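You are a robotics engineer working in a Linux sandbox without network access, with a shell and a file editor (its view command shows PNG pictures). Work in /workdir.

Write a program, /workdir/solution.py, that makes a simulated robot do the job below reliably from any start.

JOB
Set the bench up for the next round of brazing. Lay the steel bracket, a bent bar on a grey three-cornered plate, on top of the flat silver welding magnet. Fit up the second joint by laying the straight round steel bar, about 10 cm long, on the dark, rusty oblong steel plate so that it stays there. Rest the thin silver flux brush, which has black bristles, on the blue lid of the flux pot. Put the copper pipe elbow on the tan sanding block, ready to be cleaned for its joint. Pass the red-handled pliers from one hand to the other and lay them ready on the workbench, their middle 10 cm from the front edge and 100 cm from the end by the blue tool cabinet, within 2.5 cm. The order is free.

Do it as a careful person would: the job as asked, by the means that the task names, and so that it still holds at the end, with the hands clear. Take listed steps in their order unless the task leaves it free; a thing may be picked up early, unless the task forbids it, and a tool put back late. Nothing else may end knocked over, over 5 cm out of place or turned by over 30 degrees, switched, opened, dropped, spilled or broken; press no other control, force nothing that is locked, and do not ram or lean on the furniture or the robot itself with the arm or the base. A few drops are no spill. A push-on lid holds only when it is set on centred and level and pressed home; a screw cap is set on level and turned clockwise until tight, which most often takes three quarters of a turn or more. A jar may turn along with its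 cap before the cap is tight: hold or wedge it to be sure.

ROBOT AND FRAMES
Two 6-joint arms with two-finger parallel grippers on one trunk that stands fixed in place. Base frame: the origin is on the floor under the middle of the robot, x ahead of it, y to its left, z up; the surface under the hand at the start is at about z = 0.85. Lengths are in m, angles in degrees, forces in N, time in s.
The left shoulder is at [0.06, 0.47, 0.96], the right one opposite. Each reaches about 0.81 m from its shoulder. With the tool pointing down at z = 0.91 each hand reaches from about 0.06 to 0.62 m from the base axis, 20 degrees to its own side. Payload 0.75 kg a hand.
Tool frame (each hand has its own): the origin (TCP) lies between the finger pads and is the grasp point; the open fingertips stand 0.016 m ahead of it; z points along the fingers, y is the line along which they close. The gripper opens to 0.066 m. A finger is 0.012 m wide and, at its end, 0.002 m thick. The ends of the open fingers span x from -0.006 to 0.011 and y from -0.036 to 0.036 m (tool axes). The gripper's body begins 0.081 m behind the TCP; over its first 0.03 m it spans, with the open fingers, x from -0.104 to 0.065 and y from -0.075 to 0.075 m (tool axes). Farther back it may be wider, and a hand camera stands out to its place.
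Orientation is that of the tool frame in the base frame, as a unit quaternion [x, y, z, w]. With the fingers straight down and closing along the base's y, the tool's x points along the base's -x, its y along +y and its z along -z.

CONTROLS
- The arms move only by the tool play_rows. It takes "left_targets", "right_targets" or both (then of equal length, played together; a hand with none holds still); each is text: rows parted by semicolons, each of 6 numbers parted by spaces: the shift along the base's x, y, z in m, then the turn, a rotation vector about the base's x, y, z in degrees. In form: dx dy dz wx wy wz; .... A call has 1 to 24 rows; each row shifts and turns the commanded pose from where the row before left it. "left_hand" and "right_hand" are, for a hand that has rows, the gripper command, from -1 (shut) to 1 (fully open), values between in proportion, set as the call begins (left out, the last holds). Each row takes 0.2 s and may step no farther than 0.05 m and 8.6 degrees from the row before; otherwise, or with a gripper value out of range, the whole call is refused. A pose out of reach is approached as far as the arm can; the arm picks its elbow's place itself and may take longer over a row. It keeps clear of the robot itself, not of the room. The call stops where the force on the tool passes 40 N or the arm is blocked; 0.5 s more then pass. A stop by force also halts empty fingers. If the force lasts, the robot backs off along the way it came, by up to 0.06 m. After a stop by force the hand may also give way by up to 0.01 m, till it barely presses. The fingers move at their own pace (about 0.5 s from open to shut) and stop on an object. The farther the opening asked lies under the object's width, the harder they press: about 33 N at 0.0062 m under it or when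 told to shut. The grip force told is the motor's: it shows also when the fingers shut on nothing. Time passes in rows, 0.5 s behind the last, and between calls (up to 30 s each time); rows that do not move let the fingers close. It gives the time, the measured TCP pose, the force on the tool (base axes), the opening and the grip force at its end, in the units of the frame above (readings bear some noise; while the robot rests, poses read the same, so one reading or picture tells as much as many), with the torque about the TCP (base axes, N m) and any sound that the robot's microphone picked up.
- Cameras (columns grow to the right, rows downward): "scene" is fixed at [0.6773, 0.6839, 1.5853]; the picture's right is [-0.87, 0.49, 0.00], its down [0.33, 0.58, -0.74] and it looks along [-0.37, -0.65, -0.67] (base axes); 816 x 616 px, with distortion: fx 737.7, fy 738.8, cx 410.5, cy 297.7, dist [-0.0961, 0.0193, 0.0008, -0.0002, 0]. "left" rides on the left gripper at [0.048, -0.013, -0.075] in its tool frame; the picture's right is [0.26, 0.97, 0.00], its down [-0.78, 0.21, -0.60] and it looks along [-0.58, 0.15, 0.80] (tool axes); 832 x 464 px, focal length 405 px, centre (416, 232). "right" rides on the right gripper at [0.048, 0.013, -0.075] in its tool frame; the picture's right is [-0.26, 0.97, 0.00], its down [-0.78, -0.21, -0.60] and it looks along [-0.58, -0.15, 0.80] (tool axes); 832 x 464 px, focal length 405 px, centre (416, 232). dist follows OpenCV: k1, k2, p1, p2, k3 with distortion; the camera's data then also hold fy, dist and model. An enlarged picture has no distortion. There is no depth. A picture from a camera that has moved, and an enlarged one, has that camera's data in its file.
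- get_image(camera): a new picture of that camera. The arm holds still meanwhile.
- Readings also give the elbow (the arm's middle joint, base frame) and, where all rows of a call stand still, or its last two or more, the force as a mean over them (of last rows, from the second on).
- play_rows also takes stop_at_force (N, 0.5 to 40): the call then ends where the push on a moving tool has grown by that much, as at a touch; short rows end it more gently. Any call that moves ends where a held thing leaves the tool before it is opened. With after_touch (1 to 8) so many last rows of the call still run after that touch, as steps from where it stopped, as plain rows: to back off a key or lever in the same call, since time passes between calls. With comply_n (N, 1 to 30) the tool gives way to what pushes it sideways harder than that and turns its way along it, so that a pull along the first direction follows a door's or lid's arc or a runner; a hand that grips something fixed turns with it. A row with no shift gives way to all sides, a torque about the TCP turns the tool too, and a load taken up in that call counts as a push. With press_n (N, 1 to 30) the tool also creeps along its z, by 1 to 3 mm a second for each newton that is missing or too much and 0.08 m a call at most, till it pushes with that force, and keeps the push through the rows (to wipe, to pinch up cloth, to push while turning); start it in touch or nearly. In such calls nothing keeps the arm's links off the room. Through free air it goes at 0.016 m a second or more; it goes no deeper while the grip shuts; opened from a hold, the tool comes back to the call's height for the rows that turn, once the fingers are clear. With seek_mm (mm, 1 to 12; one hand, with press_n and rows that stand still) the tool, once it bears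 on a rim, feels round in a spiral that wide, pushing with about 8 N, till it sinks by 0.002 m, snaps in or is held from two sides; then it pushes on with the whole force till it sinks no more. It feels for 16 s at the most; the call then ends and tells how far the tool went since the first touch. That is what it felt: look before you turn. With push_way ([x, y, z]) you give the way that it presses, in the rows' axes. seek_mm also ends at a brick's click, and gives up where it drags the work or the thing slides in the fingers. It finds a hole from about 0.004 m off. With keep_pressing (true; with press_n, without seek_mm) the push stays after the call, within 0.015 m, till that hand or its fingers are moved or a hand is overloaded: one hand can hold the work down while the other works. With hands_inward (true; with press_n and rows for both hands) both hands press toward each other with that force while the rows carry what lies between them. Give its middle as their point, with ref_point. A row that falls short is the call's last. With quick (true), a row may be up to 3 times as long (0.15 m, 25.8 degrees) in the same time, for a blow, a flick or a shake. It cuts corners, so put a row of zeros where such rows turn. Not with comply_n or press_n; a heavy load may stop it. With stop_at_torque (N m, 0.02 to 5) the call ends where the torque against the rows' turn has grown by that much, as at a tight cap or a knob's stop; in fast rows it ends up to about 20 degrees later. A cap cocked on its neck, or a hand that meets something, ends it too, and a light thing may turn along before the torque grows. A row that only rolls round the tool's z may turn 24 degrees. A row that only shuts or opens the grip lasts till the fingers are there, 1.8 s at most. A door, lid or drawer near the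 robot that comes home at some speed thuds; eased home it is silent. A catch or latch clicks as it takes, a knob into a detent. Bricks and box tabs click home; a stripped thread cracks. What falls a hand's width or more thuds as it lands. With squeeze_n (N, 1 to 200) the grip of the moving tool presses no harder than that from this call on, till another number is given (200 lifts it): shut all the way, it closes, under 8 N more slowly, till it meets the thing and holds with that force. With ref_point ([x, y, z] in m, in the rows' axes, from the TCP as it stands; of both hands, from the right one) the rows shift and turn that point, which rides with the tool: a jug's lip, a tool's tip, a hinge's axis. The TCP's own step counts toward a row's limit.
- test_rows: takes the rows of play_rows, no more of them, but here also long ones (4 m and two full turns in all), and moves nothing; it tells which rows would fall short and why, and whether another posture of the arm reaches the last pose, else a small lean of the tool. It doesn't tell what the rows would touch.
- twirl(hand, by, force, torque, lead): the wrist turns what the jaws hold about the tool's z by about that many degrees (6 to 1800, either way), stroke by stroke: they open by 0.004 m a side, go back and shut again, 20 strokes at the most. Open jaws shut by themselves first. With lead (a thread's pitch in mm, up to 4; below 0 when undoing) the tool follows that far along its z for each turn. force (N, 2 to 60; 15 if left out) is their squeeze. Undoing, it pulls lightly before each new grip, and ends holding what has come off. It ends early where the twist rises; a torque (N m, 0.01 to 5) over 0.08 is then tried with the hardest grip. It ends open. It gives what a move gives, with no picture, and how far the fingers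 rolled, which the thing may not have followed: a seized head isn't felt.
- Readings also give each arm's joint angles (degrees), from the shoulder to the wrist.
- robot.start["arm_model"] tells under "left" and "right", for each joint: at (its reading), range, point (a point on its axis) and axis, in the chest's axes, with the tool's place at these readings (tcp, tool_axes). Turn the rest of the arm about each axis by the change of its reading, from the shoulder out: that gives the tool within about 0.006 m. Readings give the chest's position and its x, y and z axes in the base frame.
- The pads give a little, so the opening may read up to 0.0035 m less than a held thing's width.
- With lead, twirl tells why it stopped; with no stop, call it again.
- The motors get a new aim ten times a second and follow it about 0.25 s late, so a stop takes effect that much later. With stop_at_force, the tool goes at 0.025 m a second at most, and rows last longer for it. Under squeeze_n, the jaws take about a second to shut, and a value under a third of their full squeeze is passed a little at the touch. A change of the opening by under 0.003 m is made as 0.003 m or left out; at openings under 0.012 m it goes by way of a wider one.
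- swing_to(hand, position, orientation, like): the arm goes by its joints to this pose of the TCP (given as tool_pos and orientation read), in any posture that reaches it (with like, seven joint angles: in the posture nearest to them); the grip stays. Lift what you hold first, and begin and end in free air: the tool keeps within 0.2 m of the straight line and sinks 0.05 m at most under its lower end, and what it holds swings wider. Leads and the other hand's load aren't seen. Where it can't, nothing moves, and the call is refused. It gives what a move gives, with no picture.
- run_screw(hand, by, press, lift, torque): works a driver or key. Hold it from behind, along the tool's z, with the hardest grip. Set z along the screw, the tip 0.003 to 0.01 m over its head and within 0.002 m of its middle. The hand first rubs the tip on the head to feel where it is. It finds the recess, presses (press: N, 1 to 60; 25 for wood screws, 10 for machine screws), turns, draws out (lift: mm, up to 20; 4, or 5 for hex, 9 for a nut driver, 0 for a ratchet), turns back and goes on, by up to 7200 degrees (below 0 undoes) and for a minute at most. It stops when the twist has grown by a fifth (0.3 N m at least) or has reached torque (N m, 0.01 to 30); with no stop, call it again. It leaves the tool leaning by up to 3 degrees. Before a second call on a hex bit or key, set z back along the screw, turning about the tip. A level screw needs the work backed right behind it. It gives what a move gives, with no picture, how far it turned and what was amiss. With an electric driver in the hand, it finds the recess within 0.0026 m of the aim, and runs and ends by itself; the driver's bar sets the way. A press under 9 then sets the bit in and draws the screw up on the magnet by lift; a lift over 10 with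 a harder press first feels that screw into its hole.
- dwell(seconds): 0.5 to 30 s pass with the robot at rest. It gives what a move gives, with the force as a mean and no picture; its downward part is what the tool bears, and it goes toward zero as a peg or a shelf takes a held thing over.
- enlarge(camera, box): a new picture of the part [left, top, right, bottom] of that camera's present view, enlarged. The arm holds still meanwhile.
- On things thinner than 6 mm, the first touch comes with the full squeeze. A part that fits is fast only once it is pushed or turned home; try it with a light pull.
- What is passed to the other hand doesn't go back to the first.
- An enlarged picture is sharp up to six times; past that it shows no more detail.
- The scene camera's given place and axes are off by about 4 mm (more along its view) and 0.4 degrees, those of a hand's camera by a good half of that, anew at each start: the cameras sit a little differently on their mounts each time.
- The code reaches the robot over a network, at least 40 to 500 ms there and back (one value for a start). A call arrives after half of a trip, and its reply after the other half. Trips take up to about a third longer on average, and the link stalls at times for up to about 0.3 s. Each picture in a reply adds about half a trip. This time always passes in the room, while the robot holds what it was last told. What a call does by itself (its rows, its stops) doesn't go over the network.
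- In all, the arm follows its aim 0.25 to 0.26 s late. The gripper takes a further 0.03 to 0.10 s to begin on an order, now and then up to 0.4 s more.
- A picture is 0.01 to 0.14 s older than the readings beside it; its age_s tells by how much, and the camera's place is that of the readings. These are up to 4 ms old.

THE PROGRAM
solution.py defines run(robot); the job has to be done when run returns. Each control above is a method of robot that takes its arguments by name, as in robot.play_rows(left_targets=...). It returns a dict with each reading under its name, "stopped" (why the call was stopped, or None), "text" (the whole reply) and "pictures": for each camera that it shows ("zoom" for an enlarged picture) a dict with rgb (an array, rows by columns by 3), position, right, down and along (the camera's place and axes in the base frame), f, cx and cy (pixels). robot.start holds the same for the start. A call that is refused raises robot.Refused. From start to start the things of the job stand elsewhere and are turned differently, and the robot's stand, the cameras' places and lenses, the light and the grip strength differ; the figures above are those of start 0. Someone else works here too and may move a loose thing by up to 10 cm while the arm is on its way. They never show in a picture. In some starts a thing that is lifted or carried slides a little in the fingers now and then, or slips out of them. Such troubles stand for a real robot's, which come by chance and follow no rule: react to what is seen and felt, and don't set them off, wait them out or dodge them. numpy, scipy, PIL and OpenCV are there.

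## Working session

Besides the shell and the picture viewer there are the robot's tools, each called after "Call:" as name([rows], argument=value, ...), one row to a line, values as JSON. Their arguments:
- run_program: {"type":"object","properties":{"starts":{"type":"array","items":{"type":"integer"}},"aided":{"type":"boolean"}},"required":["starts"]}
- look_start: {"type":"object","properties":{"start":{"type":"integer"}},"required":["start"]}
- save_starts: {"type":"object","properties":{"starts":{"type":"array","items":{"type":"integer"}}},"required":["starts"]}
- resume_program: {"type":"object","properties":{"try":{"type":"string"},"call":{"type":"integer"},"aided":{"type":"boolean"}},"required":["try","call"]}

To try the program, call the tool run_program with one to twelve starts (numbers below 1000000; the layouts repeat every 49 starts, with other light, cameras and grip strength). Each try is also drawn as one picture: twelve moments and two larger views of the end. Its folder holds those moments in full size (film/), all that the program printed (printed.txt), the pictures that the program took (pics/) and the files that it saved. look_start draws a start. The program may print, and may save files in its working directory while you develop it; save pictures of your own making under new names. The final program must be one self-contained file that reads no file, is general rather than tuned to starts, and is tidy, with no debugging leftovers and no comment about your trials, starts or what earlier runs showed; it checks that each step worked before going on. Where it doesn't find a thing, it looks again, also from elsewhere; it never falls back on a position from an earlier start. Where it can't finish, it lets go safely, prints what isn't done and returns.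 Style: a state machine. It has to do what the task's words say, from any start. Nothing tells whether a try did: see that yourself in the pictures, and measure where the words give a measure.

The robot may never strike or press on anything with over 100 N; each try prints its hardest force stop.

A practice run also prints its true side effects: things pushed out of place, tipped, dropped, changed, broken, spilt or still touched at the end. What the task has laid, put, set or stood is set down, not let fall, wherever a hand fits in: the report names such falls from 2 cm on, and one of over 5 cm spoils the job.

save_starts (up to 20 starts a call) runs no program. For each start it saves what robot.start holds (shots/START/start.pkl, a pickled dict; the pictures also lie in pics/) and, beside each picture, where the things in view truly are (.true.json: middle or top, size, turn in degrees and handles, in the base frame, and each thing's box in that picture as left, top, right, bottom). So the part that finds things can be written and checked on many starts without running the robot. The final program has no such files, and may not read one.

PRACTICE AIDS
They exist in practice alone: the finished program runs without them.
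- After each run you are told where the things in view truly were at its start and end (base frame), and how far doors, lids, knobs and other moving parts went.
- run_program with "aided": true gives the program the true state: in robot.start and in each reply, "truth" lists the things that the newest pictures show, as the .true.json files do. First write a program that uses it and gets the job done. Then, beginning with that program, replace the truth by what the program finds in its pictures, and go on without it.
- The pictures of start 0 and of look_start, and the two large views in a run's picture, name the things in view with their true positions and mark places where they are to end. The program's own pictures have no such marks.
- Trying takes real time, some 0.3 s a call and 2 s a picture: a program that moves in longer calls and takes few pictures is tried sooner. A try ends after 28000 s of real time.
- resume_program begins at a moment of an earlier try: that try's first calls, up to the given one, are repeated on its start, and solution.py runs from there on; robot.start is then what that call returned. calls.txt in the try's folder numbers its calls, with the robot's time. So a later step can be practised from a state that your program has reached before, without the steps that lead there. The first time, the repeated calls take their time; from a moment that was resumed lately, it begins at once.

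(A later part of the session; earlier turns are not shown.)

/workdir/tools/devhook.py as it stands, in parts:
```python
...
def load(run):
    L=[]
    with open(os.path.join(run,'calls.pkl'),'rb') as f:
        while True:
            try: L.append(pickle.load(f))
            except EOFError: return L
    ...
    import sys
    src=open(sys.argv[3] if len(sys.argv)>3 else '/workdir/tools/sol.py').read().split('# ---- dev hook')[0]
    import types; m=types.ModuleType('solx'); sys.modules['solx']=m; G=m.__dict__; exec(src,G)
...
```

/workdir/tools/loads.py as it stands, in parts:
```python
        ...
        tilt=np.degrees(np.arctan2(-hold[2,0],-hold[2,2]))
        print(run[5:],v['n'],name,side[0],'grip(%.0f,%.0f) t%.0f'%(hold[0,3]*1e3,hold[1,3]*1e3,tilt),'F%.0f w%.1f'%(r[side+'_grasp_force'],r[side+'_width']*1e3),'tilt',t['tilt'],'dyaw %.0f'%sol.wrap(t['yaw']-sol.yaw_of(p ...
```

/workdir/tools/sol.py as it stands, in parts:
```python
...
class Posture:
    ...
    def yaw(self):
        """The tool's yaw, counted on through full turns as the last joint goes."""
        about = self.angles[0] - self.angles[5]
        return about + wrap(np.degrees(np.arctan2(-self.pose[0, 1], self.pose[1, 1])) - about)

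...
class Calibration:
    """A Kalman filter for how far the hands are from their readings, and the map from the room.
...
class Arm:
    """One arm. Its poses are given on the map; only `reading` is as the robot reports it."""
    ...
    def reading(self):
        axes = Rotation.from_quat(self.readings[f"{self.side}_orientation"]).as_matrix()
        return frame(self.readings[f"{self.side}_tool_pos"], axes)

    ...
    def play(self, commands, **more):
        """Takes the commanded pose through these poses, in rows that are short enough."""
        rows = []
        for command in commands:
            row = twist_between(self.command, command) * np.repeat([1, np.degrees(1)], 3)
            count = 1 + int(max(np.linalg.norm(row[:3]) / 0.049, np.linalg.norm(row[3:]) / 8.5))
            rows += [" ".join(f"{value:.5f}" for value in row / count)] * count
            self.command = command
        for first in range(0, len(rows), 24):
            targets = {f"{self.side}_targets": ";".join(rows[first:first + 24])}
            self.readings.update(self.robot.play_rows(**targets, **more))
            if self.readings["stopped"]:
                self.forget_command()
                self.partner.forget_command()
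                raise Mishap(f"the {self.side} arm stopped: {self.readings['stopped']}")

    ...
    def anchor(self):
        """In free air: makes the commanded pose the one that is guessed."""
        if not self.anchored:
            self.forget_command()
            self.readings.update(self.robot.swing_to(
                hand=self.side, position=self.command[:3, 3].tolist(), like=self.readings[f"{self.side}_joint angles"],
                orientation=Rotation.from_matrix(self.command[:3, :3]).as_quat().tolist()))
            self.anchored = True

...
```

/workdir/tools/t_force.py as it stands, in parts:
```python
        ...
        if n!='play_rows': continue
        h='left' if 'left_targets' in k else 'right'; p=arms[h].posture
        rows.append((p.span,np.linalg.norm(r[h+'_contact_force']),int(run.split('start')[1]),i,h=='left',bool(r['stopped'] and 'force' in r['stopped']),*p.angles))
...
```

Call:
run_program(starts=[16,15,21,19,24,25,30,32,29,31], aided=true)

```text
start 16: the program ran to its end; ended at 520 s after 282 calls; force stops 0; side effects: none; picture: runs/019_start16/film.png
truly, at the start (base frame, m): brazed steel bracket middle [0.298, -0.311, 0.855], turned -83.0 degrees; welding magnet top top [0.44, -0.258, 0.871], turned -120.0 degrees; round steel bar middle [0.278, 0.131, 0.853], turned -110.0 degrees; rusty steel plate middle [0.399, 0.021, 0.851], turned 126.0 degrees; flux brush middle [0.287, -0.032, 0.854], turned -94.0 degrees; flux pot lid middle [0.38, -0.098, 0.893], turned -90.0 degrees; copper elbow middle [0.48, 0.147, 0.862], turned 170.0 degrees; sanding block middle [0.509, -0.034, 0.865], turned -98.0 degrees; pliers middle [0.442, -0.417, 0.858], turned 0.0 degrees; workbench top top [0.6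, -0.15, 0.85], turned -90.0 degrees; flux pot middle [0.38, -0.098, 0.873], turned -90.0 degrees; steel strip middle [0.617, 0.092, 0.915], turned -96.0 degrees; short bar offcut middle [0.595, -0.033, 0.853], turned -28.0 degrees; welding magnet middle [0.444, -0.261, 0.861], turned -90.0 degrees; steel strip middle [0.615, 0.187, 0.915], turned -85.0 degrees; fire brick middle [0.64, 0.142, 0.882], turned -86.0 degrees
truly, at the end (base frame, m): brazed steel bracket middle [0.449, -0.26, 0.876], turned 14.0 degrees; welding magnet top top [0.44, -0.258, 0.871], turned -120.0 degrees; round steel bar middle [0.404, 0.012, 0.856], turned -95.0 degrees; rusty steel plate middle [0.399, 0.021, 0.851], turned 126.0 degrees; flux brush middle [0.384, -0.102, 0.903], turned -72.0 degrees; flux pot lid middle [0.38, -0.098, 0.893], turned -90.0 degrees; copper elbow middle [0.509, -0.034, 0.892], turned 56.0 degrees; sanding block middle [0.509, -0.034, 0.865], turned -98.0 degrees; pliers middle [0.296, -0.249, 0.858], turned -61.0 degrees; workbench top top [0.6, -0.15, 0.85], turned -90.0 degrees; flux pot middle [0.38, -0.098, 0.873], turned -90.0 degrees; welding magnet middle [0.444, -0.261, 0.861], turned -90.0 degrees
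truly, parts that move: gas knob turns from 0 (shut) to 180 (open) degrees: 0 at the start, 0 to 0 on the way, 0 at the end
The bench is set up.
goal [ 0.301 -0.244  0.85 ] calls 282

start 15: the program ran to its end; ended at 1191 s after 568 calls; force stops 4, the hardest at 40 N; side effects: flux brush was dropped, not set down; picture: runs/019_start15/film.png
truly, at the start (base frame, m): brazed steel bracket middle [0.373, -0.196, 0.855], turned 140.0 degrees; welding magnet top top [0.536, -0.16, 0.871], turned -120.0 degrees; round steel bar middle [0.384, 0.216, 0.853], turned -71.0 degrees; rusty steel plate middle [0.482, 0.251, 0.851], turned -4.0 degrees; flux brush middle [0.274, -0.04, 0.854], turned -164.0 degrees; flux pot lid middle [0.476, 0.0, 0.893], turned -90.0 degrees; copper elbow middle [0.506, 0.174, 0.862], turned 138.0 degrees; sanding block middle [0.553, 0.027, 0.865], turned 91.0 degrees; pliers middle [0.361, -0.313, 0.858], turned 0.0 degrees; workbench top top [0.6, -0.1, 0.85], turned -90.0 degrees; flux pot middle [0.476, 0.0, 0.873], turned -90.0 degrees; welding magnet middle [0.54, -0.163, 0.861], turned -90.0 degrees
truly, at the end (base frame, m): brazed steel bracket middle [0.539, -0.157, 0.876], turned 154.0 degrees; welding magnet top top [0.536, -0.16, 0.871], turned -120.0 degrees; round steel bar middle [0.484, 0.25, 0.856], turned -44.0 degrees; rusty steel plate middle [0.482, 0.251, 0.851], turned -4.0 degrees; flux pot lid middle [0.476, 0.0, 0.893], turned -90.0 degrees; copper elbow middle [0.559, 0.02, 0.893], turned 33.0 degrees; sanding block middle [0.553, 0.027, 0.865], turned 91.0 degrees; pliers middle [0.298, -0.221, 0.858], turned -6.0 degrees; workbench top top [0.6, -0.1, 0.85], turned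 -90.0 degrees
set_down: the right arm stopped: stopped in row 6 (right hand): the force on the tool passed its limit at 40 N (the readings are from after the stop); the commanded pose is now the measured one
set_down: the right hand has met no surface
recover: the right arm stopped: stopped in row 3 (right hand): the force on the tool passed its limit at 40 N (the readings are from after the stop); the commanded pose is now the measured one
set_down: the right arm stopped: stopped in row 3 (right hand): the force on the tool passed its limit at 40 N (the readings are from after the stop); the commanded pose is now the measured one
set_down: the right arm stopped: stopped in row 10 (right hand): the force on the tool passed its limit at 40 N (the readings are from after the stop); the commanded pose is now the measured one
set_down: the right hand has met no surface
recover: the right arm stopped: stopped in row 13 (right hand): the held thing left the tool; the commanded pose is now the measured one
Not done: pliers, flux brush
goal [ 0.301  -0.2024  0.85  ] calls 568

start 21: the program ran to its end; ended at 485 s after 293 calls; force stops 0; side effects: none; picture: runs/019_start21/film.png
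truly, at the start (base frame, m): brazed steel bracket middle [0.287, -0.161, 0.855], turned -78.0 degrees; welding magnet top top [0.538, -0.06, 0.871], turned -120.0 degrees; round steel bar middle [0.395, 0.213, 0.853], turned -21.0 degrees; rusty steel plate middle [0.458, 0.325, 0.851], turned -42.0 degrees; flux brush middle [0.255, 0.029, 0.854], turned -157.0 degrees; flux pot lid middle [0.478, 0.1, 0.893], turned -90.0 degrees; copper elbow middle [0.618, 0.315, 0.862], turned -48.0 degrees; sanding block middle [0.608, 0.1, 0.865], turned 0.0 degrees; pliers middle [0.59, -0.223, 0.858], turned 0.0 degrees; workbench top top [0.6, 0.0, 0.85], turned -90.0 degrees; flux pot middle [0.478, 0.1, 0.873], turned -90.0 degrees; welding magnet middle [0.542, -0.063, 0.861], turned -90.0 degrees; gas knob middle [0.658, -0.363, 1.18], turned to 0.0 degrees (shut 0.0, open 180.0); short bar offcut middle [0.693, 0.165, 0.853], turned -28.0 degrees; gas cylinder middle [0.67, -0.4, 0.988], turned 18.0 degrees; steel strip middle [0.715, 0.29, 0.915], turned -96.0 degrees
truly, at the end (base frame, m): brazed steel bracket middle [0.524, -0.063, 0.876], turned -106.0 degrees; welding magnet top top [0.538, -0.06, 0.871], turned -120.0 degrees; round steel bar middle [0.456, 0.328, 0.856], turned -13.0 degrees; rusty steel plate middle [0.458, 0.326, 0.851], turned -41.0 degrees; flux brush middle [0.472, 0.106, 0.903], turned 141.0 degrees; flux pot lid middle [0.479, 0.098, 0.893], turned -90.0 degrees; copper elbow middle [0.612, 0.103, 0.892], turned -48.0 degrees; sanding block middle [0.609, 0.099, 0.865], turned 0.0 degrees; pliers middle [0.307, -0.104, 0.858], turned 59.0 degrees; workbench top top [0.6, 0.0, 0.85], turned -90.0 degrees; flux pot middle [0.479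, 0.098, 0.873], turned -90.0 degrees
truly, parts that move: gas knob turns from 0 (shut) to 180 (open) degrees: 0 at the start, 0 to 0 on the way, 0 at the end
pick: the right arm stopped: stopped in row 11 (right hand): the held thing left the tool; the commanded pose is now the measured one
pick: the round bar is not where it was
The bench is set up.
goal [ 0.293  -0.1026  0.85  ] calls 293

start 19: the program ran to its end; ended at 552 s after 318 calls; force stops 0; side effects: none; picture: runs/019_start19/film.png
truly, at the start (base frame, m): brazed steel bracket middle [0.321, -0.087, 0.855], turned -142.0 degrees; welding magnet top top [0.559, -0.06, 0.871], turned -120.0 degrees; round steel bar middle [0.332, 0.41, 0.853], turned 165.0 degrees; rusty steel plate middle [0.363, 0.326, 0.851], turned 1.0 degrees; flux brush middle [0.285, 0.146, 0.854], turned 129.0 degrees; flux pot lid middle [0.499, 0.1, 0.893], turned -90.0 degrees; copper elbow middle [0.626, 0.285, 0.862], turned -134.0 degrees; sanding block middle [0.629, 0.1, 0.865], turned 0.0 degrees; pliers middle [0.494, -0.362, 0.858], turned 0.0 degrees; workbench top top [0.6, 0.0, 0.85], turned -90.0 degrees; flux pot middle [0.499, 0.1, 0.873], turned -90.0 degrees; welding magnet middle [0.563, -0.063, 0.861], turned -90.0 degrees; short bar offcut middle [0.714, 0.165, 0.853], turned -28.0 degrees; steel strip middle [0.736, 0.29, 0.915], turned -96.0 degrees; steel strip middle [0.734, 0.385, 0.915], turned -85.0 degrees
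truly, at the end (base frame, m): brazed steel bracket middle [0.541, -0.058, 0.876], turned -126.0 degrees; welding magnet top top [0.559, -0.06, 0.871], turned -120.0 degrees; round steel bar middle [0.363, 0.327, 0.856], turned 152.0 degrees; rusty steel plate middle [0.363, 0.326, 0.851], turned 1.0 degrees; flux brush middle [0.5, 0.102, 0.903], turned 130.0 degrees; flux pot lid middle [0.5, 0.099, 0.893], turned -90.0 degrees; copper elbow middle [0.634, 0.1, 0.892], turned -57.0 degrees; sanding block middle [0.629, 0.098, 0.865], turned 1.0 degrees; pliers middle [0.303, -0.103, 0.858], turned 60.0 degrees; workbench top top [0.6, 0.0, 0.85], turned -90.0 degrees
truly, parts that move: gas knob turns from 0 (shut) to 180 (open) degrees: 0 at the start, 0 to 0 on the way, 0 at the end; vice jaw slides from 0 (shut) to 80 (open) mm: 0 at the start, 0 to 0 on the way, 0 at the end
deliver: the right arm stopped: stopped in row 4 (right hand): the held thing left the tool; the commanded pose is now the measured one
The bench is set up.
goal [ 0.307  -0.1005  0.85  ] calls 318

start 24: the program ran to its end; ended at 373 s after 236 calls; force stops 0; side effects: none; picture: runs/019_start24/film.png
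truly, at the start (base frame, m): brazed steel bracket middle [0.353, -0.088, 0.855], turned -178.0 degrees; welding magnet top top [0.51, -0.06, 0.871], turned -120.0 degrees; round steel bar middle [0.313, 0.332, 0.853], turned -127.0 degrees; rusty steel plate middle [0.41, 0.23, 0.851], turned -103.0 degrees; flux brush middle [0.302, 0.062, 0.854], turned -106.0 degrees; flux pot lid middle [0.45, 0.1, 0.893], turned -90.0 degrees; copper elbow middle [0.548, 0.326, 0.862], turned -86.0 degrees; sanding block middle [0.58, 0.1, 0.865], turned 0.0 degrees; pliers middle [0.574, -0.318, 0.858], turned 0.0 degrees; workbench top top [0.6, 0.0, 0.85], turned -90.0 degrees; welding magnet middle [0.514, -0.063, 0.861], turned -90.0 degrees; flux pot middle [0.45, 0.1, 0.873], turned -90.0 degrees; gas knob middle [0.658, -0.363, 1.18], turned to 0.0 degrees (shut 0.0, open 180.0); gas cylinder middle [0.67, -0.4, 0.988], turned 18.0 degrees
truly, at the end (base frame, m): brazed steel bracket middle [0.505, -0.056, 0.876], turned -155.0 degrees; welding magnet top top [0.51, -0.06, 0.871], turned -120.0 degrees; round steel bar middle [0.412, 0.232, 0.856], turned -134.0 degrees; rusty steel plate middle [0.41, 0.23, 0.851], turned -103.0 degrees; flux brush middle [0.448, 0.099, 0.903], turned -103.0 degrees; flux pot lid middle [0.448, 0.1, 0.893], turned -90.0 degrees; copper elbow middle [0.582, 0.101, 0.892], turned -50.0 degrees; sanding block middle [0.582, 0.099, 0.865], turned 0.0 degrees; pliers middle [0.305, -0.102, 0.858], turned 60.0 degrees; workbench top top [0.6, 0.0, 0.85], turned -90.0 degrees; flux pot middle [0.448, 0.1, 0.873], turned -90.0 degrees
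truly, parts that move: gas knob turns from 0 (shut) to 180 (open) degrees: 0 at the start, 0 to 0 on the way, 0 at the end
The bench is set up.
goal [ 0.302  -0.1082  0.85  ] calls 236

start 25: the program ran to its end; ended at 541 s after 287 calls; force stops 0; side effects: none; picture: runs/019_start25/film.png
truly, at the start (base frame, m): brazed steel bracket middle [0.308, -0.105, 0.855], turned 59.0 degrees; welding magnet top top [0.534, -0.11, 0.871], turned -120.0 degrees; round steel bar middle [0.328, 0.264, 0.853], turned 114.0 degrees; rusty steel plate middle [0.426, 0.357, 0.851], turned -34.0 degrees; flux brush middle [0.308, 0.01, 0.854], turned -5.0 degrees; flux pot lid middle [0.474, 0.05, 0.893], turned -90.0 degrees; copper elbow middle [0.547, 0.306, 0.862], turned -153.0 degrees; sanding block middle [0.588, 0.038, 0.865], turned -10.0 degrees; pliers middle [0.525, -0.289, 0.858], turned 0.0 degrees; workbench top top [0.65, -0.05, 0.85], turned -90.0 degrees; flux pot middle [0.474, 0.05, 0.873], turned -90.0 degrees; welding magnet middle [0.538, -0.113, 0.861], turned -90.0 degrees; steel strip middle [0.711, 0.24, 0.915], turned -96.0 degrees; short bar offcut middle [0.689, 0.115, 0.853], turned -28.0 degrees
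truly, at the end (base frame, m): brazed steel bracket middle [0.515, -0.119, 0.876], turned -105.0 degrees; welding magnet top top [0.534, -0.11, 0.871], turned -120.0 degrees; round steel bar middle [0.426, 0.357, 0.856], turned 115.0 degrees; rusty steel plate middle [0.426, 0.357, 0.851], turned -34.0 degrees; flux brush middle [0.478, 0.045, 0.903], turned -54.0 degrees; flux pot lid middle [0.475, 0.049, 0.893], turned -90.0 degrees; copper elbow middle [0.593, 0.033, 0.893], turned -67.0 degrees; sanding block middle [0.588, 0.038, 0.865], turned -10.0 degrees; pliers middle [0.361, -0.148, 0.858], turned 101.0 degrees; workbench top top [0.65, -0.05, 0.85], turned -90.0 degrees
truly, parts that move: gas knob turns from 0 (shut) to 180 (open) degrees: 0 at the start, 0 to 0 on the way, 0 at the end; igniter button slides from 0 (shut) to 6 (open) mm: -0 at the start, -0 to -0 on the way, -0 at the end
The bench is set up.
goal [ 0.36   -0.1595  0.85  ] calls 287

start 30: the program ran to its end; ended at 632 s after 346 calls; force stops 0; side effects: none; picture: runs/019_start30/film.png
truly, at the start (base frame, m): brazed steel bracket middle [0.323, -0.163, 0.855], turned 27.0 degrees; welding magnet top top [0.562, -0.16, 0.871], turned -120.0 degrees; round steel bar middle [0.364, 0.186, 0.853], turned -18.0 degrees; rusty steel plate middle [0.494, 0.176, 0.851], turned -97.0 degrees; flux brush middle [0.29, 0.003, 0.854], turned 73.0 degrees; flux pot lid middle [0.502, 0.0, 0.893], turned -90.0 degrees; copper elbow middle [0.623, 0.227, 0.862], turned 84.0 degrees; sanding block middle [0.609, -0.036, 0.865], turned -178.0 degrees; pliers middle [0.628, -0.282, 0.858], turned 0.0 degrees; workbench top top [0.65, -0.1, 0.85], turned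 -90.0 degrees; welding magnet middle [0.566, -0.163, 0.861], turned -90.0 degrees; flux pot middle [0.502, 0.0, 0.873], turned -90.0 degrees; short bar offcut middle [0.717, 0.065, 0.853], turned -28.0 degrees; steel strip middle [0.739, 0.19, 0.915], turned -96.0 degrees; gas knob middle [0.708, -0.463, 1.18], turned to 0.0 degrees (shut 0.0, open 180.0); gas cylinder middle [0.72, -0.5, 0.988], turned 18.0 degrees
truly, at the end (base frame, m): brazed steel bracket middle [0.547, -0.165, 0.876], turned -105.0 degrees; welding magnet top top [0.562, -0.16, 0.871], turned -120.0 degrees; round steel bar middle [0.493, 0.175, 0.856], turned -58.0 degrees; rusty steel plate middle [0.494, 0.176, 0.851], turned -97.0 degrees; flux brush middle [0.499, 0.008, 0.903], turned 118.0 degrees; flux pot lid middle [0.503, -0.001, 0.893], turned -90.0 degrees; copper elbow middle [0.618, -0.034, 0.893], turned 22.0 degrees; sanding block middle [0.61, -0.036, 0.865], turned -178.0 degrees; pliers middle [0.352, -0.211, 0.858], turned -60.0 degrees; workbench top top [0.65, -0.1, 0.85], turned -90.0 degrees
truly, parts that move: gas knob turns from 0 (shut) to 180 (open) degrees: 0 at the start, 0 to 0 on the way, 0 at the end
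pick: the bracket is not where it was
deliver: the right arm stopped: stopped in row 14 (right hand): the held thing left the tool; the commanded pose is now the measured one
The bench is set up.
goal [ 0.341  -0.2096  0.85  ] calls 346

start 32: the program ran to its end; ended at 603 s after 347 calls; force stops 0; side effects: none; picture: runs/019_start32/film.png
truly, at the start (base frame, m): brazed steel bracket middle [0.35, -0.258, 0.855], turned 166.0 degrees; welding magnet top top [0.502, -0.21, 0.871], turned -120.0 degrees; round steel bar middle [0.232, 0.151, 0.853], turned -116.0 degrees; rusty steel plate middle [0.347, 0.138, 0.851], turned -180.0 degrees; flux brush middle [0.296, -0.035, 0.854], turned 31.0 degrees; flux pot lid middle [0.442, -0.05, 0.893], turned -90.0 degrees; copper elbow middle [0.508, 0.04, 0.862], turned -126.0 degrees; sanding block middle [0.538, -0.074, 0.865], turned 95.0 degrees; pliers middle [0.393, -0.497, 0.858], turned 0.0 degrees; workbench top top [0.6, -0.15, 0.85], turned -90.0 degrees; flux pot middle [0.442, -0.05, 0.873], turned -90.0 degrees; welding magnet middle [0.506, -0.213, 0.861], turned -90.0 degrees; short bar offcut middle [0.657, 0.015, 0.853], turned -28.0 degrees; steel strip middle [0.679, 0.14, 0.915], turned -96.0 degrees; steel strip middle [0.677, 0.235, 0.915], turned -85.0 degrees; fire brick middle [0.702, 0.19, 0.882], turned -86.0 degrees
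truly, at the end (base frame, m): brazed steel bracket middle [0.5, -0.208, 0.876], turned 134.0 degrees; welding magnet top top [0.502, -0.21, 0.871], turned -120.0 degrees; round steel bar middle [0.35, 0.133, 0.856], turned -139.0 degrees; rusty steel plate middle [0.347, 0.138, 0.851], turned -180.0 degrees; flux brush middle [0.449, -0.047, 0.903], turned 71.0 degrees; flux pot lid middle [0.442, -0.05, 0.893], turned -90.0 degrees; copper elbow middle [0.536, -0.076, 0.892], turned 56.0 degrees; sanding block middle [0.538, -0.074, 0.865], turned 95.0 degrees; pliers middle [0.295, -0.259, 0.858], turned -60.0 degrees; workbench top top [0.6, -0.15, 0.85], turned -90.0 degrees; welding magnet middle [0.506, -0.213, 0.861], turned -90.0 degrees; flux pot middle [0.442, -0.05, 0.873], turned -90.0 degrees
truly, parts that move: gas knob turns from 0 (shut) to 180 (open) degrees: 0 at the start, 0 to 0 on the way, 0 at the end; igniter button slides from 0 (shut) to 6 (open) mm: -0 at the start, -0 to -0 on the way, -0 at the end; vice jaw slides from 0 (shut) to 80 (open) mm: 0 at the start, 0 to 0 on the way, 0 at the end
pick: the right arm stopped: stopped in row 11 (right hand): the held thing left the tool; the commanded pose is now the measured one
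pick: the left arm stopped: stopped in row 8 (left hand): the held thing left the tool; the commanded pose is now the measured one
The bench is set up.
goal [ 0.305  -0.2435  0.85  ] calls 347

start 29: the program ran to its end; ended at 402 s after 257 calls; force stops 0; side effects: none; picture: runs/019_start29/film.png
truly, at the start (base frame, m): brazed steel bracket middle [0.286, -0.176, 0.855], turned -55.0 degrees; welding magnet top top [0.44, -0.201, 0.871], turned -120.0 degrees; round steel bar middle [0.325, 0.15, 0.853], turned -74.0 degrees; rusty steel plate middle [0.409, 0.211, 0.851], turned 15.0 degrees; flux brush middle [0.251, -0.005, 0.854], turned 79.0 degrees; flux pot lid middle [0.38, -0.041, 0.893], turned -90.0 degrees; copper elbow middle [0.515, 0.109, 0.862], turned -63.0 degrees; sanding block middle [0.488, -0.042, 0.865], turned 62.0 degrees; pliers middle [0.447, -0.479, 0.858], turned 0.0 degrees; workbench top top [0.6, -0.1, 0.85], turned -90.0 degrees; flux pot middle [0.38, -0.041, 0.873], turned -90.0 degrees; welding magnet middle [0.444, -0.204, 0.861], turned -90.0 degrees; short bar offcut middle [0.595, 0.024, 0.853], turned -28.0 degrees; steel strip middle [0.617, 0.149, 0.915], turned -96.0 degrees; steel strip middle [0.615, 0.244, 0.915], turned -85.0 degrees; fire brick middle [0.64, 0.199, 0.882], turned -86.0 degrees
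truly, at the end (base frame, m): brazed steel bracket middle [0.444, -0.202, 0.876], turned 15.0 degrees; welding magnet top top [0.44, -0.201, 0.871], turned -120.0 degrees; round steel bar middle [0.409, 0.209, 0.856], turned -27.0 degrees; rusty steel plate middle [0.409, 0.211, 0.851], turned 15.0 degrees; flux brush middle [0.384, -0.037, 0.903], turned 80.0 degrees; flux pot lid middle [0.381, -0.04, 0.893], turned -90.0 degrees; copper elbow middle [0.493, -0.043, 0.892], turned -67.0 degrees; sanding block middle [0.491, -0.047, 0.865], turned 62.0 degrees; pliers middle [0.305, -0.208, 0.858], turned -49.0 degrees; workbench top top [0.6, -0.1, 0.85], turned -90.0 degrees; welding magnet middle [0.444, -0.204, 0.861], turned -90.0 degrees; flux pot middle [0.381, -0.04, 0.873], turned -90.0 degrees
truly, parts that move: gas knob turns from 0 (shut) to 180 (open) degrees: 0 at the start, 0 to 0 on the way, 0 at the end; igniter button slides from 0 (shut) to 6 (open) mm: -0 at the start, -0 to -0 on the way, -0 at the end
pick: the bracket is not where it was
The bench is set up.
goal [ 0.307  -0.1997  0.85  ] calls 257

start 31: the program ran to its end; ended at 511 s after 277 calls; force stops 0; side effects: none; picture: runs/019_start31/film.png
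truly, at the start (base frame, m): brazed steel bracket middle [0.375, -0.151, 0.855], turned 23.0 degrees; welding magnet top top [0.594, -0.06, 0.871], turned -120.0 degrees; round steel bar middle [0.357, 0.251, 0.853], turned 4.0 degrees; rusty steel plate middle [0.51, 0.377, 0.851], turned -34.0 degrees; flux brush middle [0.3, 0.18, 0.854], turned -172.0 degrees; flux pot lid middle [0.534, 0.1, 0.893], turned -90.0 degrees; copper elbow middle [0.636, 0.25, 0.862], turned 34.0 degrees; sanding block middle [0.664, 0.1, 0.865], turned 0.0 degrees; pliers middle [0.693, -0.212, 0.858], turned 0.0 degrees; workbench top top [0.6, 0.0, 0.85], turned -90.0 degrees; welding magnet middle [0.598, -0.063, 0.861], turned -90.0 degrees; flux pot middle [0.534, 0.1, 0.873], turned -90.0 degrees; gas knob middle [0.658, -0.363, 1.18], turned to 0.0 degrees (shut 0.0, open 180.0)
truly, at the end (base frame, m): brazed steel bracket middle [0.587, -0.061, 0.876], turned -146.0 degrees; welding magnet top top [0.594, -0.06, 0.871], turned -120.0 degrees; round steel bar middle [0.513, 0.378, 0.856], turned 5.0 degrees; rusty steel plate middle [0.51, 0.377, 0.851], turned -34.0 degrees; flux brush middle [0.53, 0.106, 0.903], turned 141.0 degrees; flux pot lid middle [0.535, 0.1, 0.893], turned -89.0 degrees; copper elbow middle [0.662, 0.099, 0.892], turned 56.0 degrees; sanding block middle [0.665, 0.098, 0.865], turned 0.0 degrees; pliers middle [0.306, -0.101, 0.858], turned 70.0 degrees; workbench top top [0.6, 0.0, 0.85], turned -90.0 degrees
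truly, parts that move: gas knob turns from 0 (shut) to 180 (open) degrees: 0 at the start, 0 to 0 on the way, 0 at the end
The bench is set up.
goal [ 0.298  -0.0957  0.85  ] calls 277
```

```bash
cd /workdir; grep -v "reg doubt\|learn\|again\|search" runs/019_start15/log.txt | cut -c1-140 | awk -F'|' '$1>120' | head -150
```

```text
121|  touch l off 1.6 -0.6 -0.2 / 0.4 -0.5 -0.5 F [4.7, -8.0, 12.9] calls 8
123|  grip l 0 -> 23.8 31.0
124| == deliver t=258 cpu=105
129|  follow sanding block moved 2.8 (553.4 26.9 0.0 y92)
129| == set_down t=266 cpu=106
136|  touch l off 1.9 0.2 1.2 / -0.5 -0.6 -0.0 F [0.5, -3.4, 7.5] calls 7
139| == inspect t=282 cpu=106
144|  follow sanding block moved 0.6 (553.7 26.7 0.0 y92)
144|  follow copper elbow moved 15.8 (560.5 21.3 30.0 y32)
144| == survey t=289 cpu=106
145| == choose t=289 cpu=107
145| == measure_bench t=289 cpu=107
156|  edge 0.595
156|  edge 0.20199999999999999
158|  edge None
160|  edge 0.799
160|  edge None
160| goal [ 0.301      -0.20240674  0.85      ] scene err [-0.2  0.4  0.3  0.1 -0.6  0.3]
160| == choose t=312 cpu=109
160| plan pliers 5.7 r g3 t-24 l0 o66 > l g2 t42 l0 o66 (304.1 -199.8 0.0 y-50)
160| == approach t=312 cpu=111
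165|  follow pliers moved 0.6 (360.6 -304.8 0.0 y0)
165| == pick t=325 cpu=111
168|  follow pliers moved 1.2 (361.6 -304.8 0.0 y1)
175|  touch r off -0.4 -0.8 1.6 / 0.5 -0.2 -0.0 F [-1.3, -1.2, 12.1] calls 7
177|  grip r 0 -> 47.9 30.8
178| == hand_over t=344 cpu=112
187|  inhand pliers c0.61 s1.33 -3.0 -0.0 0.1 / -0.0 1.0 -0.0
190|  grip l 0 -> 54.1 31.2
195| == deliver t=378 cpu=113
198| == set_down t=380 cpu=113
203|  touch l off 0.3 -1.1 3.0 / -0.6 0.1 0.1 F [-2.3, 12.9, 2.2] calls 5
207| == inspect t=394 cpu=113
212|  follow pliers moved 5.7 (304.7 -204.9 0.0 y-50)
212| == survey t=402 cpu=114
213| == choose t=402 cpu=114
213| plan flux brush 2.0 r g0 t-34 l0 o26 > None (475.9 -1.8 49.0 y-107)
213| == approach t=402 cpu=116
216|  follow flux brush moved 2.3 (272.2 -39.7 0.0 y-164)
216| == pick t=412 cpu=117
219|  follow flux brush moved 3.4 (274.9 -38.5 0.0 y-165)
225|  touch r off 1.1 -0.4 1.9 / 0.2 0.0 -0.3 F [-0.8, -0.5, 10.9] calls 6
227|  grip r 0 -> 5.6 30.7
228| == deliver t=430 cpu=117
255|  follow flux pot moved 0.6 (476.5 -0.2 0.0 y-7)
255| == set_down t=501 cpu=120
261| !! MISHAP the right arm stopped: stopped in row 6 (right hand): the force on the tool passed its limit at 40 N (the readings are from a
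261| == recover t=512 cpu=120
269|  touch r off -0.5 1.0 2.4 / 0.1 -0.3 -0.0 F [-1.2, 2.2, 10.3] calls 6
274| == survey t=536 cpu=120
277| == choose t=541 cpu=120
277| plan flux brush 2.0 r g0 t-34 l0 o26 > None (475.9 -2.1 49.0 y-107)
277| == approach t=541 cpu=122
281|  follow flux brush moved 3.2 (272.1 -40.3 0.0 y-165)
281| == pick t=552 cpu=123
284|  follow flux brush moved 0.8 (272.1 -39.9 0.0 y-166)
290|  touch r off -2.1 0.2 1.6 / 0.3 0.2 0.1 F [-5.3, -5.1, 13.6] calls 6
292|  grip r 0 -> 5.6 30.5
293| == deliver t=570 cpu=123
320|  follow flux pot moved 0.6 (476.3 0.0 0.0 y-6)
320| == set_down t=640 cpu=126
334| !! MISHAP the right hand has met no surface
334| == recover t=685 cpu=126
339| !! MISHAP the right arm stopped: stopped in row 3 (right hand): the force on the tool passed its limit at 40 N (the readings are from a
339| == recover t=694 cpu=128
352|  touch r off -1.2 1.4 2.2 / 0.3 -0.5 0.5 F [-1.0, 4.8, 13.5] calls 6
357| == survey t=734 cpu=130
370| == choose t=740 cpu=134
370| plan pliers None
370| plan flux brush 2.0 r g0 t-34 l0 o26 > None (475.7 -1.9 49.0 y-106)
370| == approach t=740 cpu=136
374|  follow flux brush moved 5.1 (275.9 -37.8 0.0 y-166)
374| == pick t=758 cpu=137
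377|  follow flux brush moved 1.5 (276.8 -37.3 0.0 y-166)
383|  touch r off 1.3 1.6 2.0 / 0.5 -0.0 -0.2 F [-4.7, -17.3, 8.2] calls 6
385|  grip r 0 -> 5.6 30.6
386| == deliver t=777 cpu=137
413|  follow flux pot moved 0.9 (476.4 -0.8 0.0 y-7)
413| == set_down t=848 cpu=140
420| !! MISHAP the right arm stopped: stopped in row 3 (right hand): the force on the tool passed its limit at 40 N (the readings are from a
420| == recover t=860 cpu=140
429|  touch r off 3.0 0.2 2.0 / 0.0 -0.8 -0.4 F [-3.6, -5.9, 10.7] calls 6
433| == survey t=883 cpu=140
437| == choose t=891 cpu=140
437| plan pliers None
437| plan flux brush 2.0 r g0 t-34 l0 o26 > None (475.8 -2.7 49.0 y-107)
437| == approach t=891 cpu=143
441|  follow flux brush moved 3.0 (276.2 -38.0 0.0 y-168)
441| == pick t=902 cpu=144
444|  follow flux brush moved 0.9 (276.9 -37.9 0.0 y-168)
450|  touch r off -0.9 0.2 1.5 / 0.1 0.3 -0.0 F [-3.8, -6.3, 12.8] calls 6
452|  grip r 0 -> 5.6 30.7
453| == deliver t=919 cpu=144
480|  follow flux pot moved 0.9 (476.3 0.0 0.0 y-7)
480| == set_down t=990 cpu=146
486| !! MISHAP the right arm stopped: stopped in row 10 (right hand): the force on the tool passed its limit at 40 N (the readings are from 
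486| == recover t=1001 cpu=146
494|  touch r off 3.0 1.5 2.6 / 0.3 -0.4 -0.6 F [4.0, 17.3, -1.1] calls 5
498| == survey t=1024 cpu=146
501| == choose t=1030 cpu=147
501| plan pliers None
501| plan flux brush 2.0 r g0 t-34 l0 o26 > None (475.7 -1.9 49.0 y-107)
501| == approach t=1030 cpu=149
505|  follow flux brush moved 5.9 (281.0 -37.8 0.0 y-169)
505| == pick t=1040 cpu=150
508|  follow flux brush moved 3.9 (284.3 -37.0 0.0 y-170)
517|  touch r off 3.3 -1.7 1.6 / -0.1 -0.8 -0.2 F [-3.7, -1.9, 12.9] calls 9
519|  grip r 0 -> 5.6 30.3
520| == deliver t=1062 cpu=150
537|  follow flux pot moved 0.5 (476.5 0.3 0.0 y-6)
537| == set_down t=1099 cpu=152
545| !! MISHAP the right hand has met no surface
545| == recover t=1132 cpu=152
550| !! MISHAP the right arm stopped: stopped in row 13 (right hand): the held thing left the tool; the commanded pose is now the measured o
550| == recover t=1147 cpu=153
550| == recover t=1147 cpu=153
552| == survey t=1152 cpu=153
564| == choose t=1157 cpu=157
564| plan pliers None
567| == choose t=1171 cpu=159
567| plan pliers None
567| plan flux brush None
567| == finish t=1171 cpu=174
```

View /workdir/runs/019_start15/film.png

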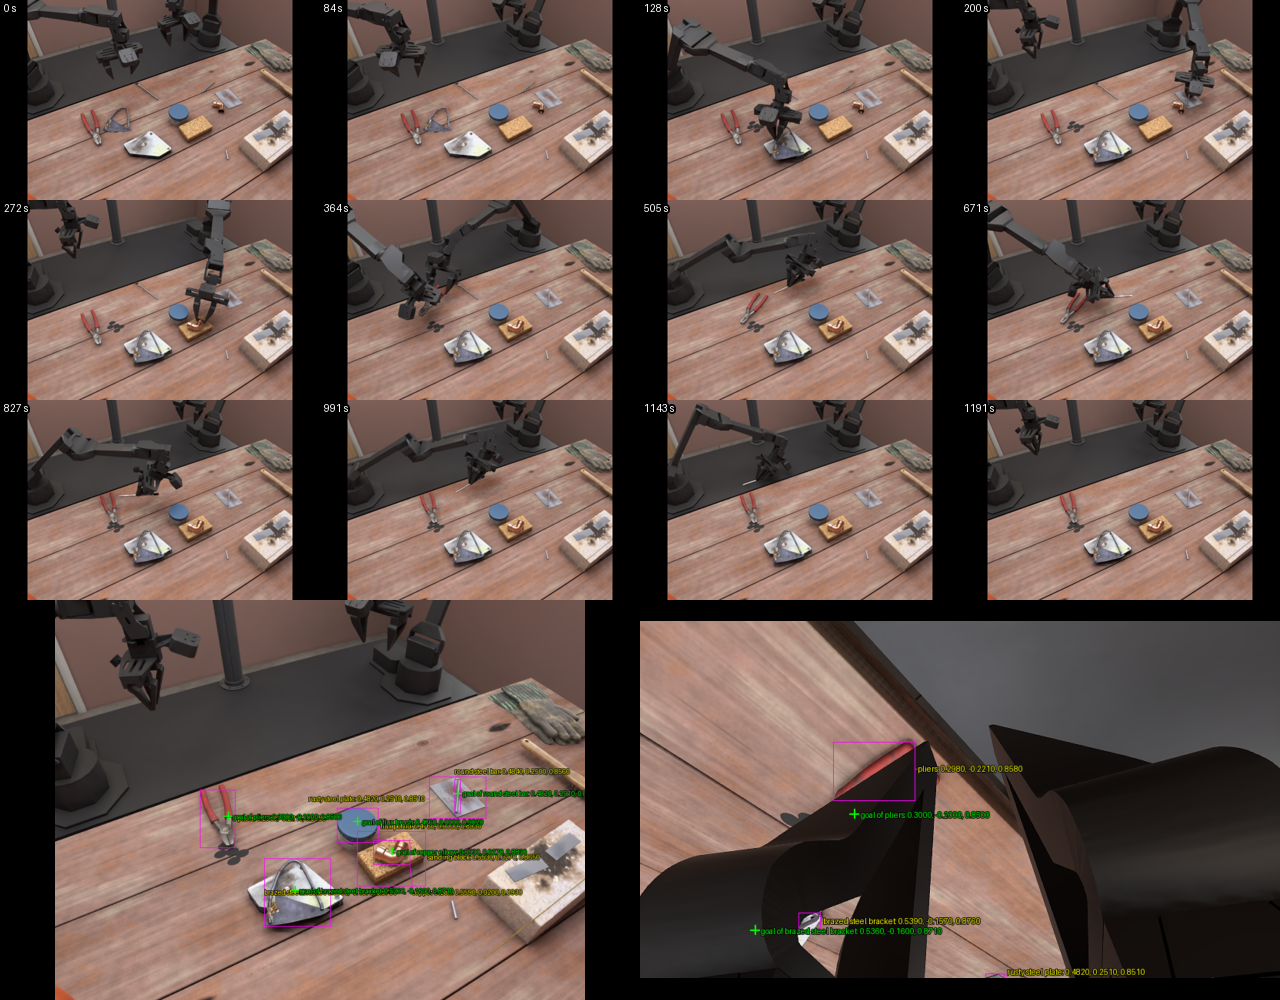

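```bash
cd /workdir && cat > tools/joints.py <<'EOF'
import sys; sys.path.insert(0,'/workdir/tools')
from sol import *
from devhook import load
L=load(sys.argv[1]); R=dict(L[0][2]); cal=Calibration(np.zeros(3)+[0,0,2]); arms={h:Arm(None,h,R,cal) for h in('left','right')}
for i,(n,k,r) in enumerate(L[1:],1):
    if isinstance(r,str): continue
    R.update(r)
    if int(sys.argv[2])<=i<=int(sys.argv[3]) and n in('play_rows','swing_to'):
        h=k.get('hand') or ('left' if 'left_targets' in k else 'right'); A=arms[h]; p=A.posture
        rows=np.array([[float(x) for x in row.split()] for row in k[h+'_targets'].split(';')]) if n=='play_rows' else np.zeros((0,6))
        print(i,h[0],len(rows),(rows.sum(0)*np.repeat([1000,1],3)).round().astype(int),A.reading[:3,3].round(3),'yaw %.0f'%p.yaw(),p.angles.round().astype(int),np.round(R[h+'_joint angles']).astype(int),(r['stopped'] or '')[:30])
EOF
python3 tools/joints.py runs/019_start15 226 240
```

```text
226 r 1 [ 4  3 19  2  0 -1] [ 0.275 -0.051  0.863] yaw 195 [ 74  23 104 -42  44 -92] [ 74  23   0 104 -42  44 -93] 
227 r 3 [0 0 0 0 0 0] [ 0.275 -0.05   0.863] yaw 195 [ 74  23 104 -41  44 -92] [ 74  23   0 104 -42  44 -92] 
228 r 8 [-4  2 39  1  0  1] [ 0.273 -0.05   0.894] yaw 195 [ 74  19 103 -38  48 -97] [ 74  19   0 103 -38  48 -97] 
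229 r 3 [-1 -1 35  0  0  0] [ 0.271 -0.05   0.929] yaw 195 [  74   16  100  -35   53 -102] [  74   16    0  100  -35   53 -102] 
230 r 24 [  87  -47   -8   -2    2 -133] [ 0.349 -0.083  0.938] yaw 81 [ 58  56  29 -14 125 -28] [ 58  56   0  29 -14 125 -28] 
231 r 24 [ 102  -33   29    6    5 -142] [ 0.352 -0.087  0.937] yaw 75 [ 56  56  29 -11 125 -22] [ 56  56   0  29 -11 125 -22] 
232 r 5 [ 17  -7   1   1   1 -27] [ 0.355 -0.092  0.936] yaw 69 [ 55  56  29  -8 126 -17] [ 55  56   0  29  -8 126 -17] 
233 r 24 [-100   31  -24   -7  -12  156] [ 0.255 -0.068  0.908] yaw 225 [  71    7  121  -45   23 -117] [  71    7    0  121  -45   23 -117] 
234 r 24 [  97  -41   32    6   12 -143] [ 0.35  -0.103  0.948] yaw 83 [ 56  46  45 -13 116 -30] [ 56  46   0  45 -13 116 -30] 
235 r 4 [ 12  -6   0   1   1 -20] [ 0.364 -0.109  0.946] yaw 63 [ 51  50  37  -3 122 -13] [ 51  50   0  37  -3 122 -13] 
236 r 24 [-104   31  -23   -5  -21  155] [ 0.259 -0.082  0.923] yaw 218 [  71    4  123  -50   25 -105] [  71    4    0  123  -50   25 -105] 
237 r 24 [  94  -27   23    5   13 -141] [ 0.354 -0.104  0.946] yaw 78 [ 55  48  42 -11 119 -26] [ 55  48   0  42 -11 119 -26] 
238 r 3 [ 10  -4   0   2   1 -15] [ 0.365 -0.109  0.946] yaw 62 [ 51  51  36  -3 122 -13] [ 51  51   0  36  -3 122 -13] 
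239 r 24 [-103   31  -23   -5  -21  155] [ 0.263 -0.082  0.921] yaw 218 [  71    4  123  -50   24 -105] [  71    4    0  123  -50   24 -105] 
240 r 24 [  93  -27   23    5   13 -141] [ 0.356 -0.103  0.946] yaw 77 [ 55  49  40 -11 119 -26] [ 55  49   0  40 -11 120 -26] 
```

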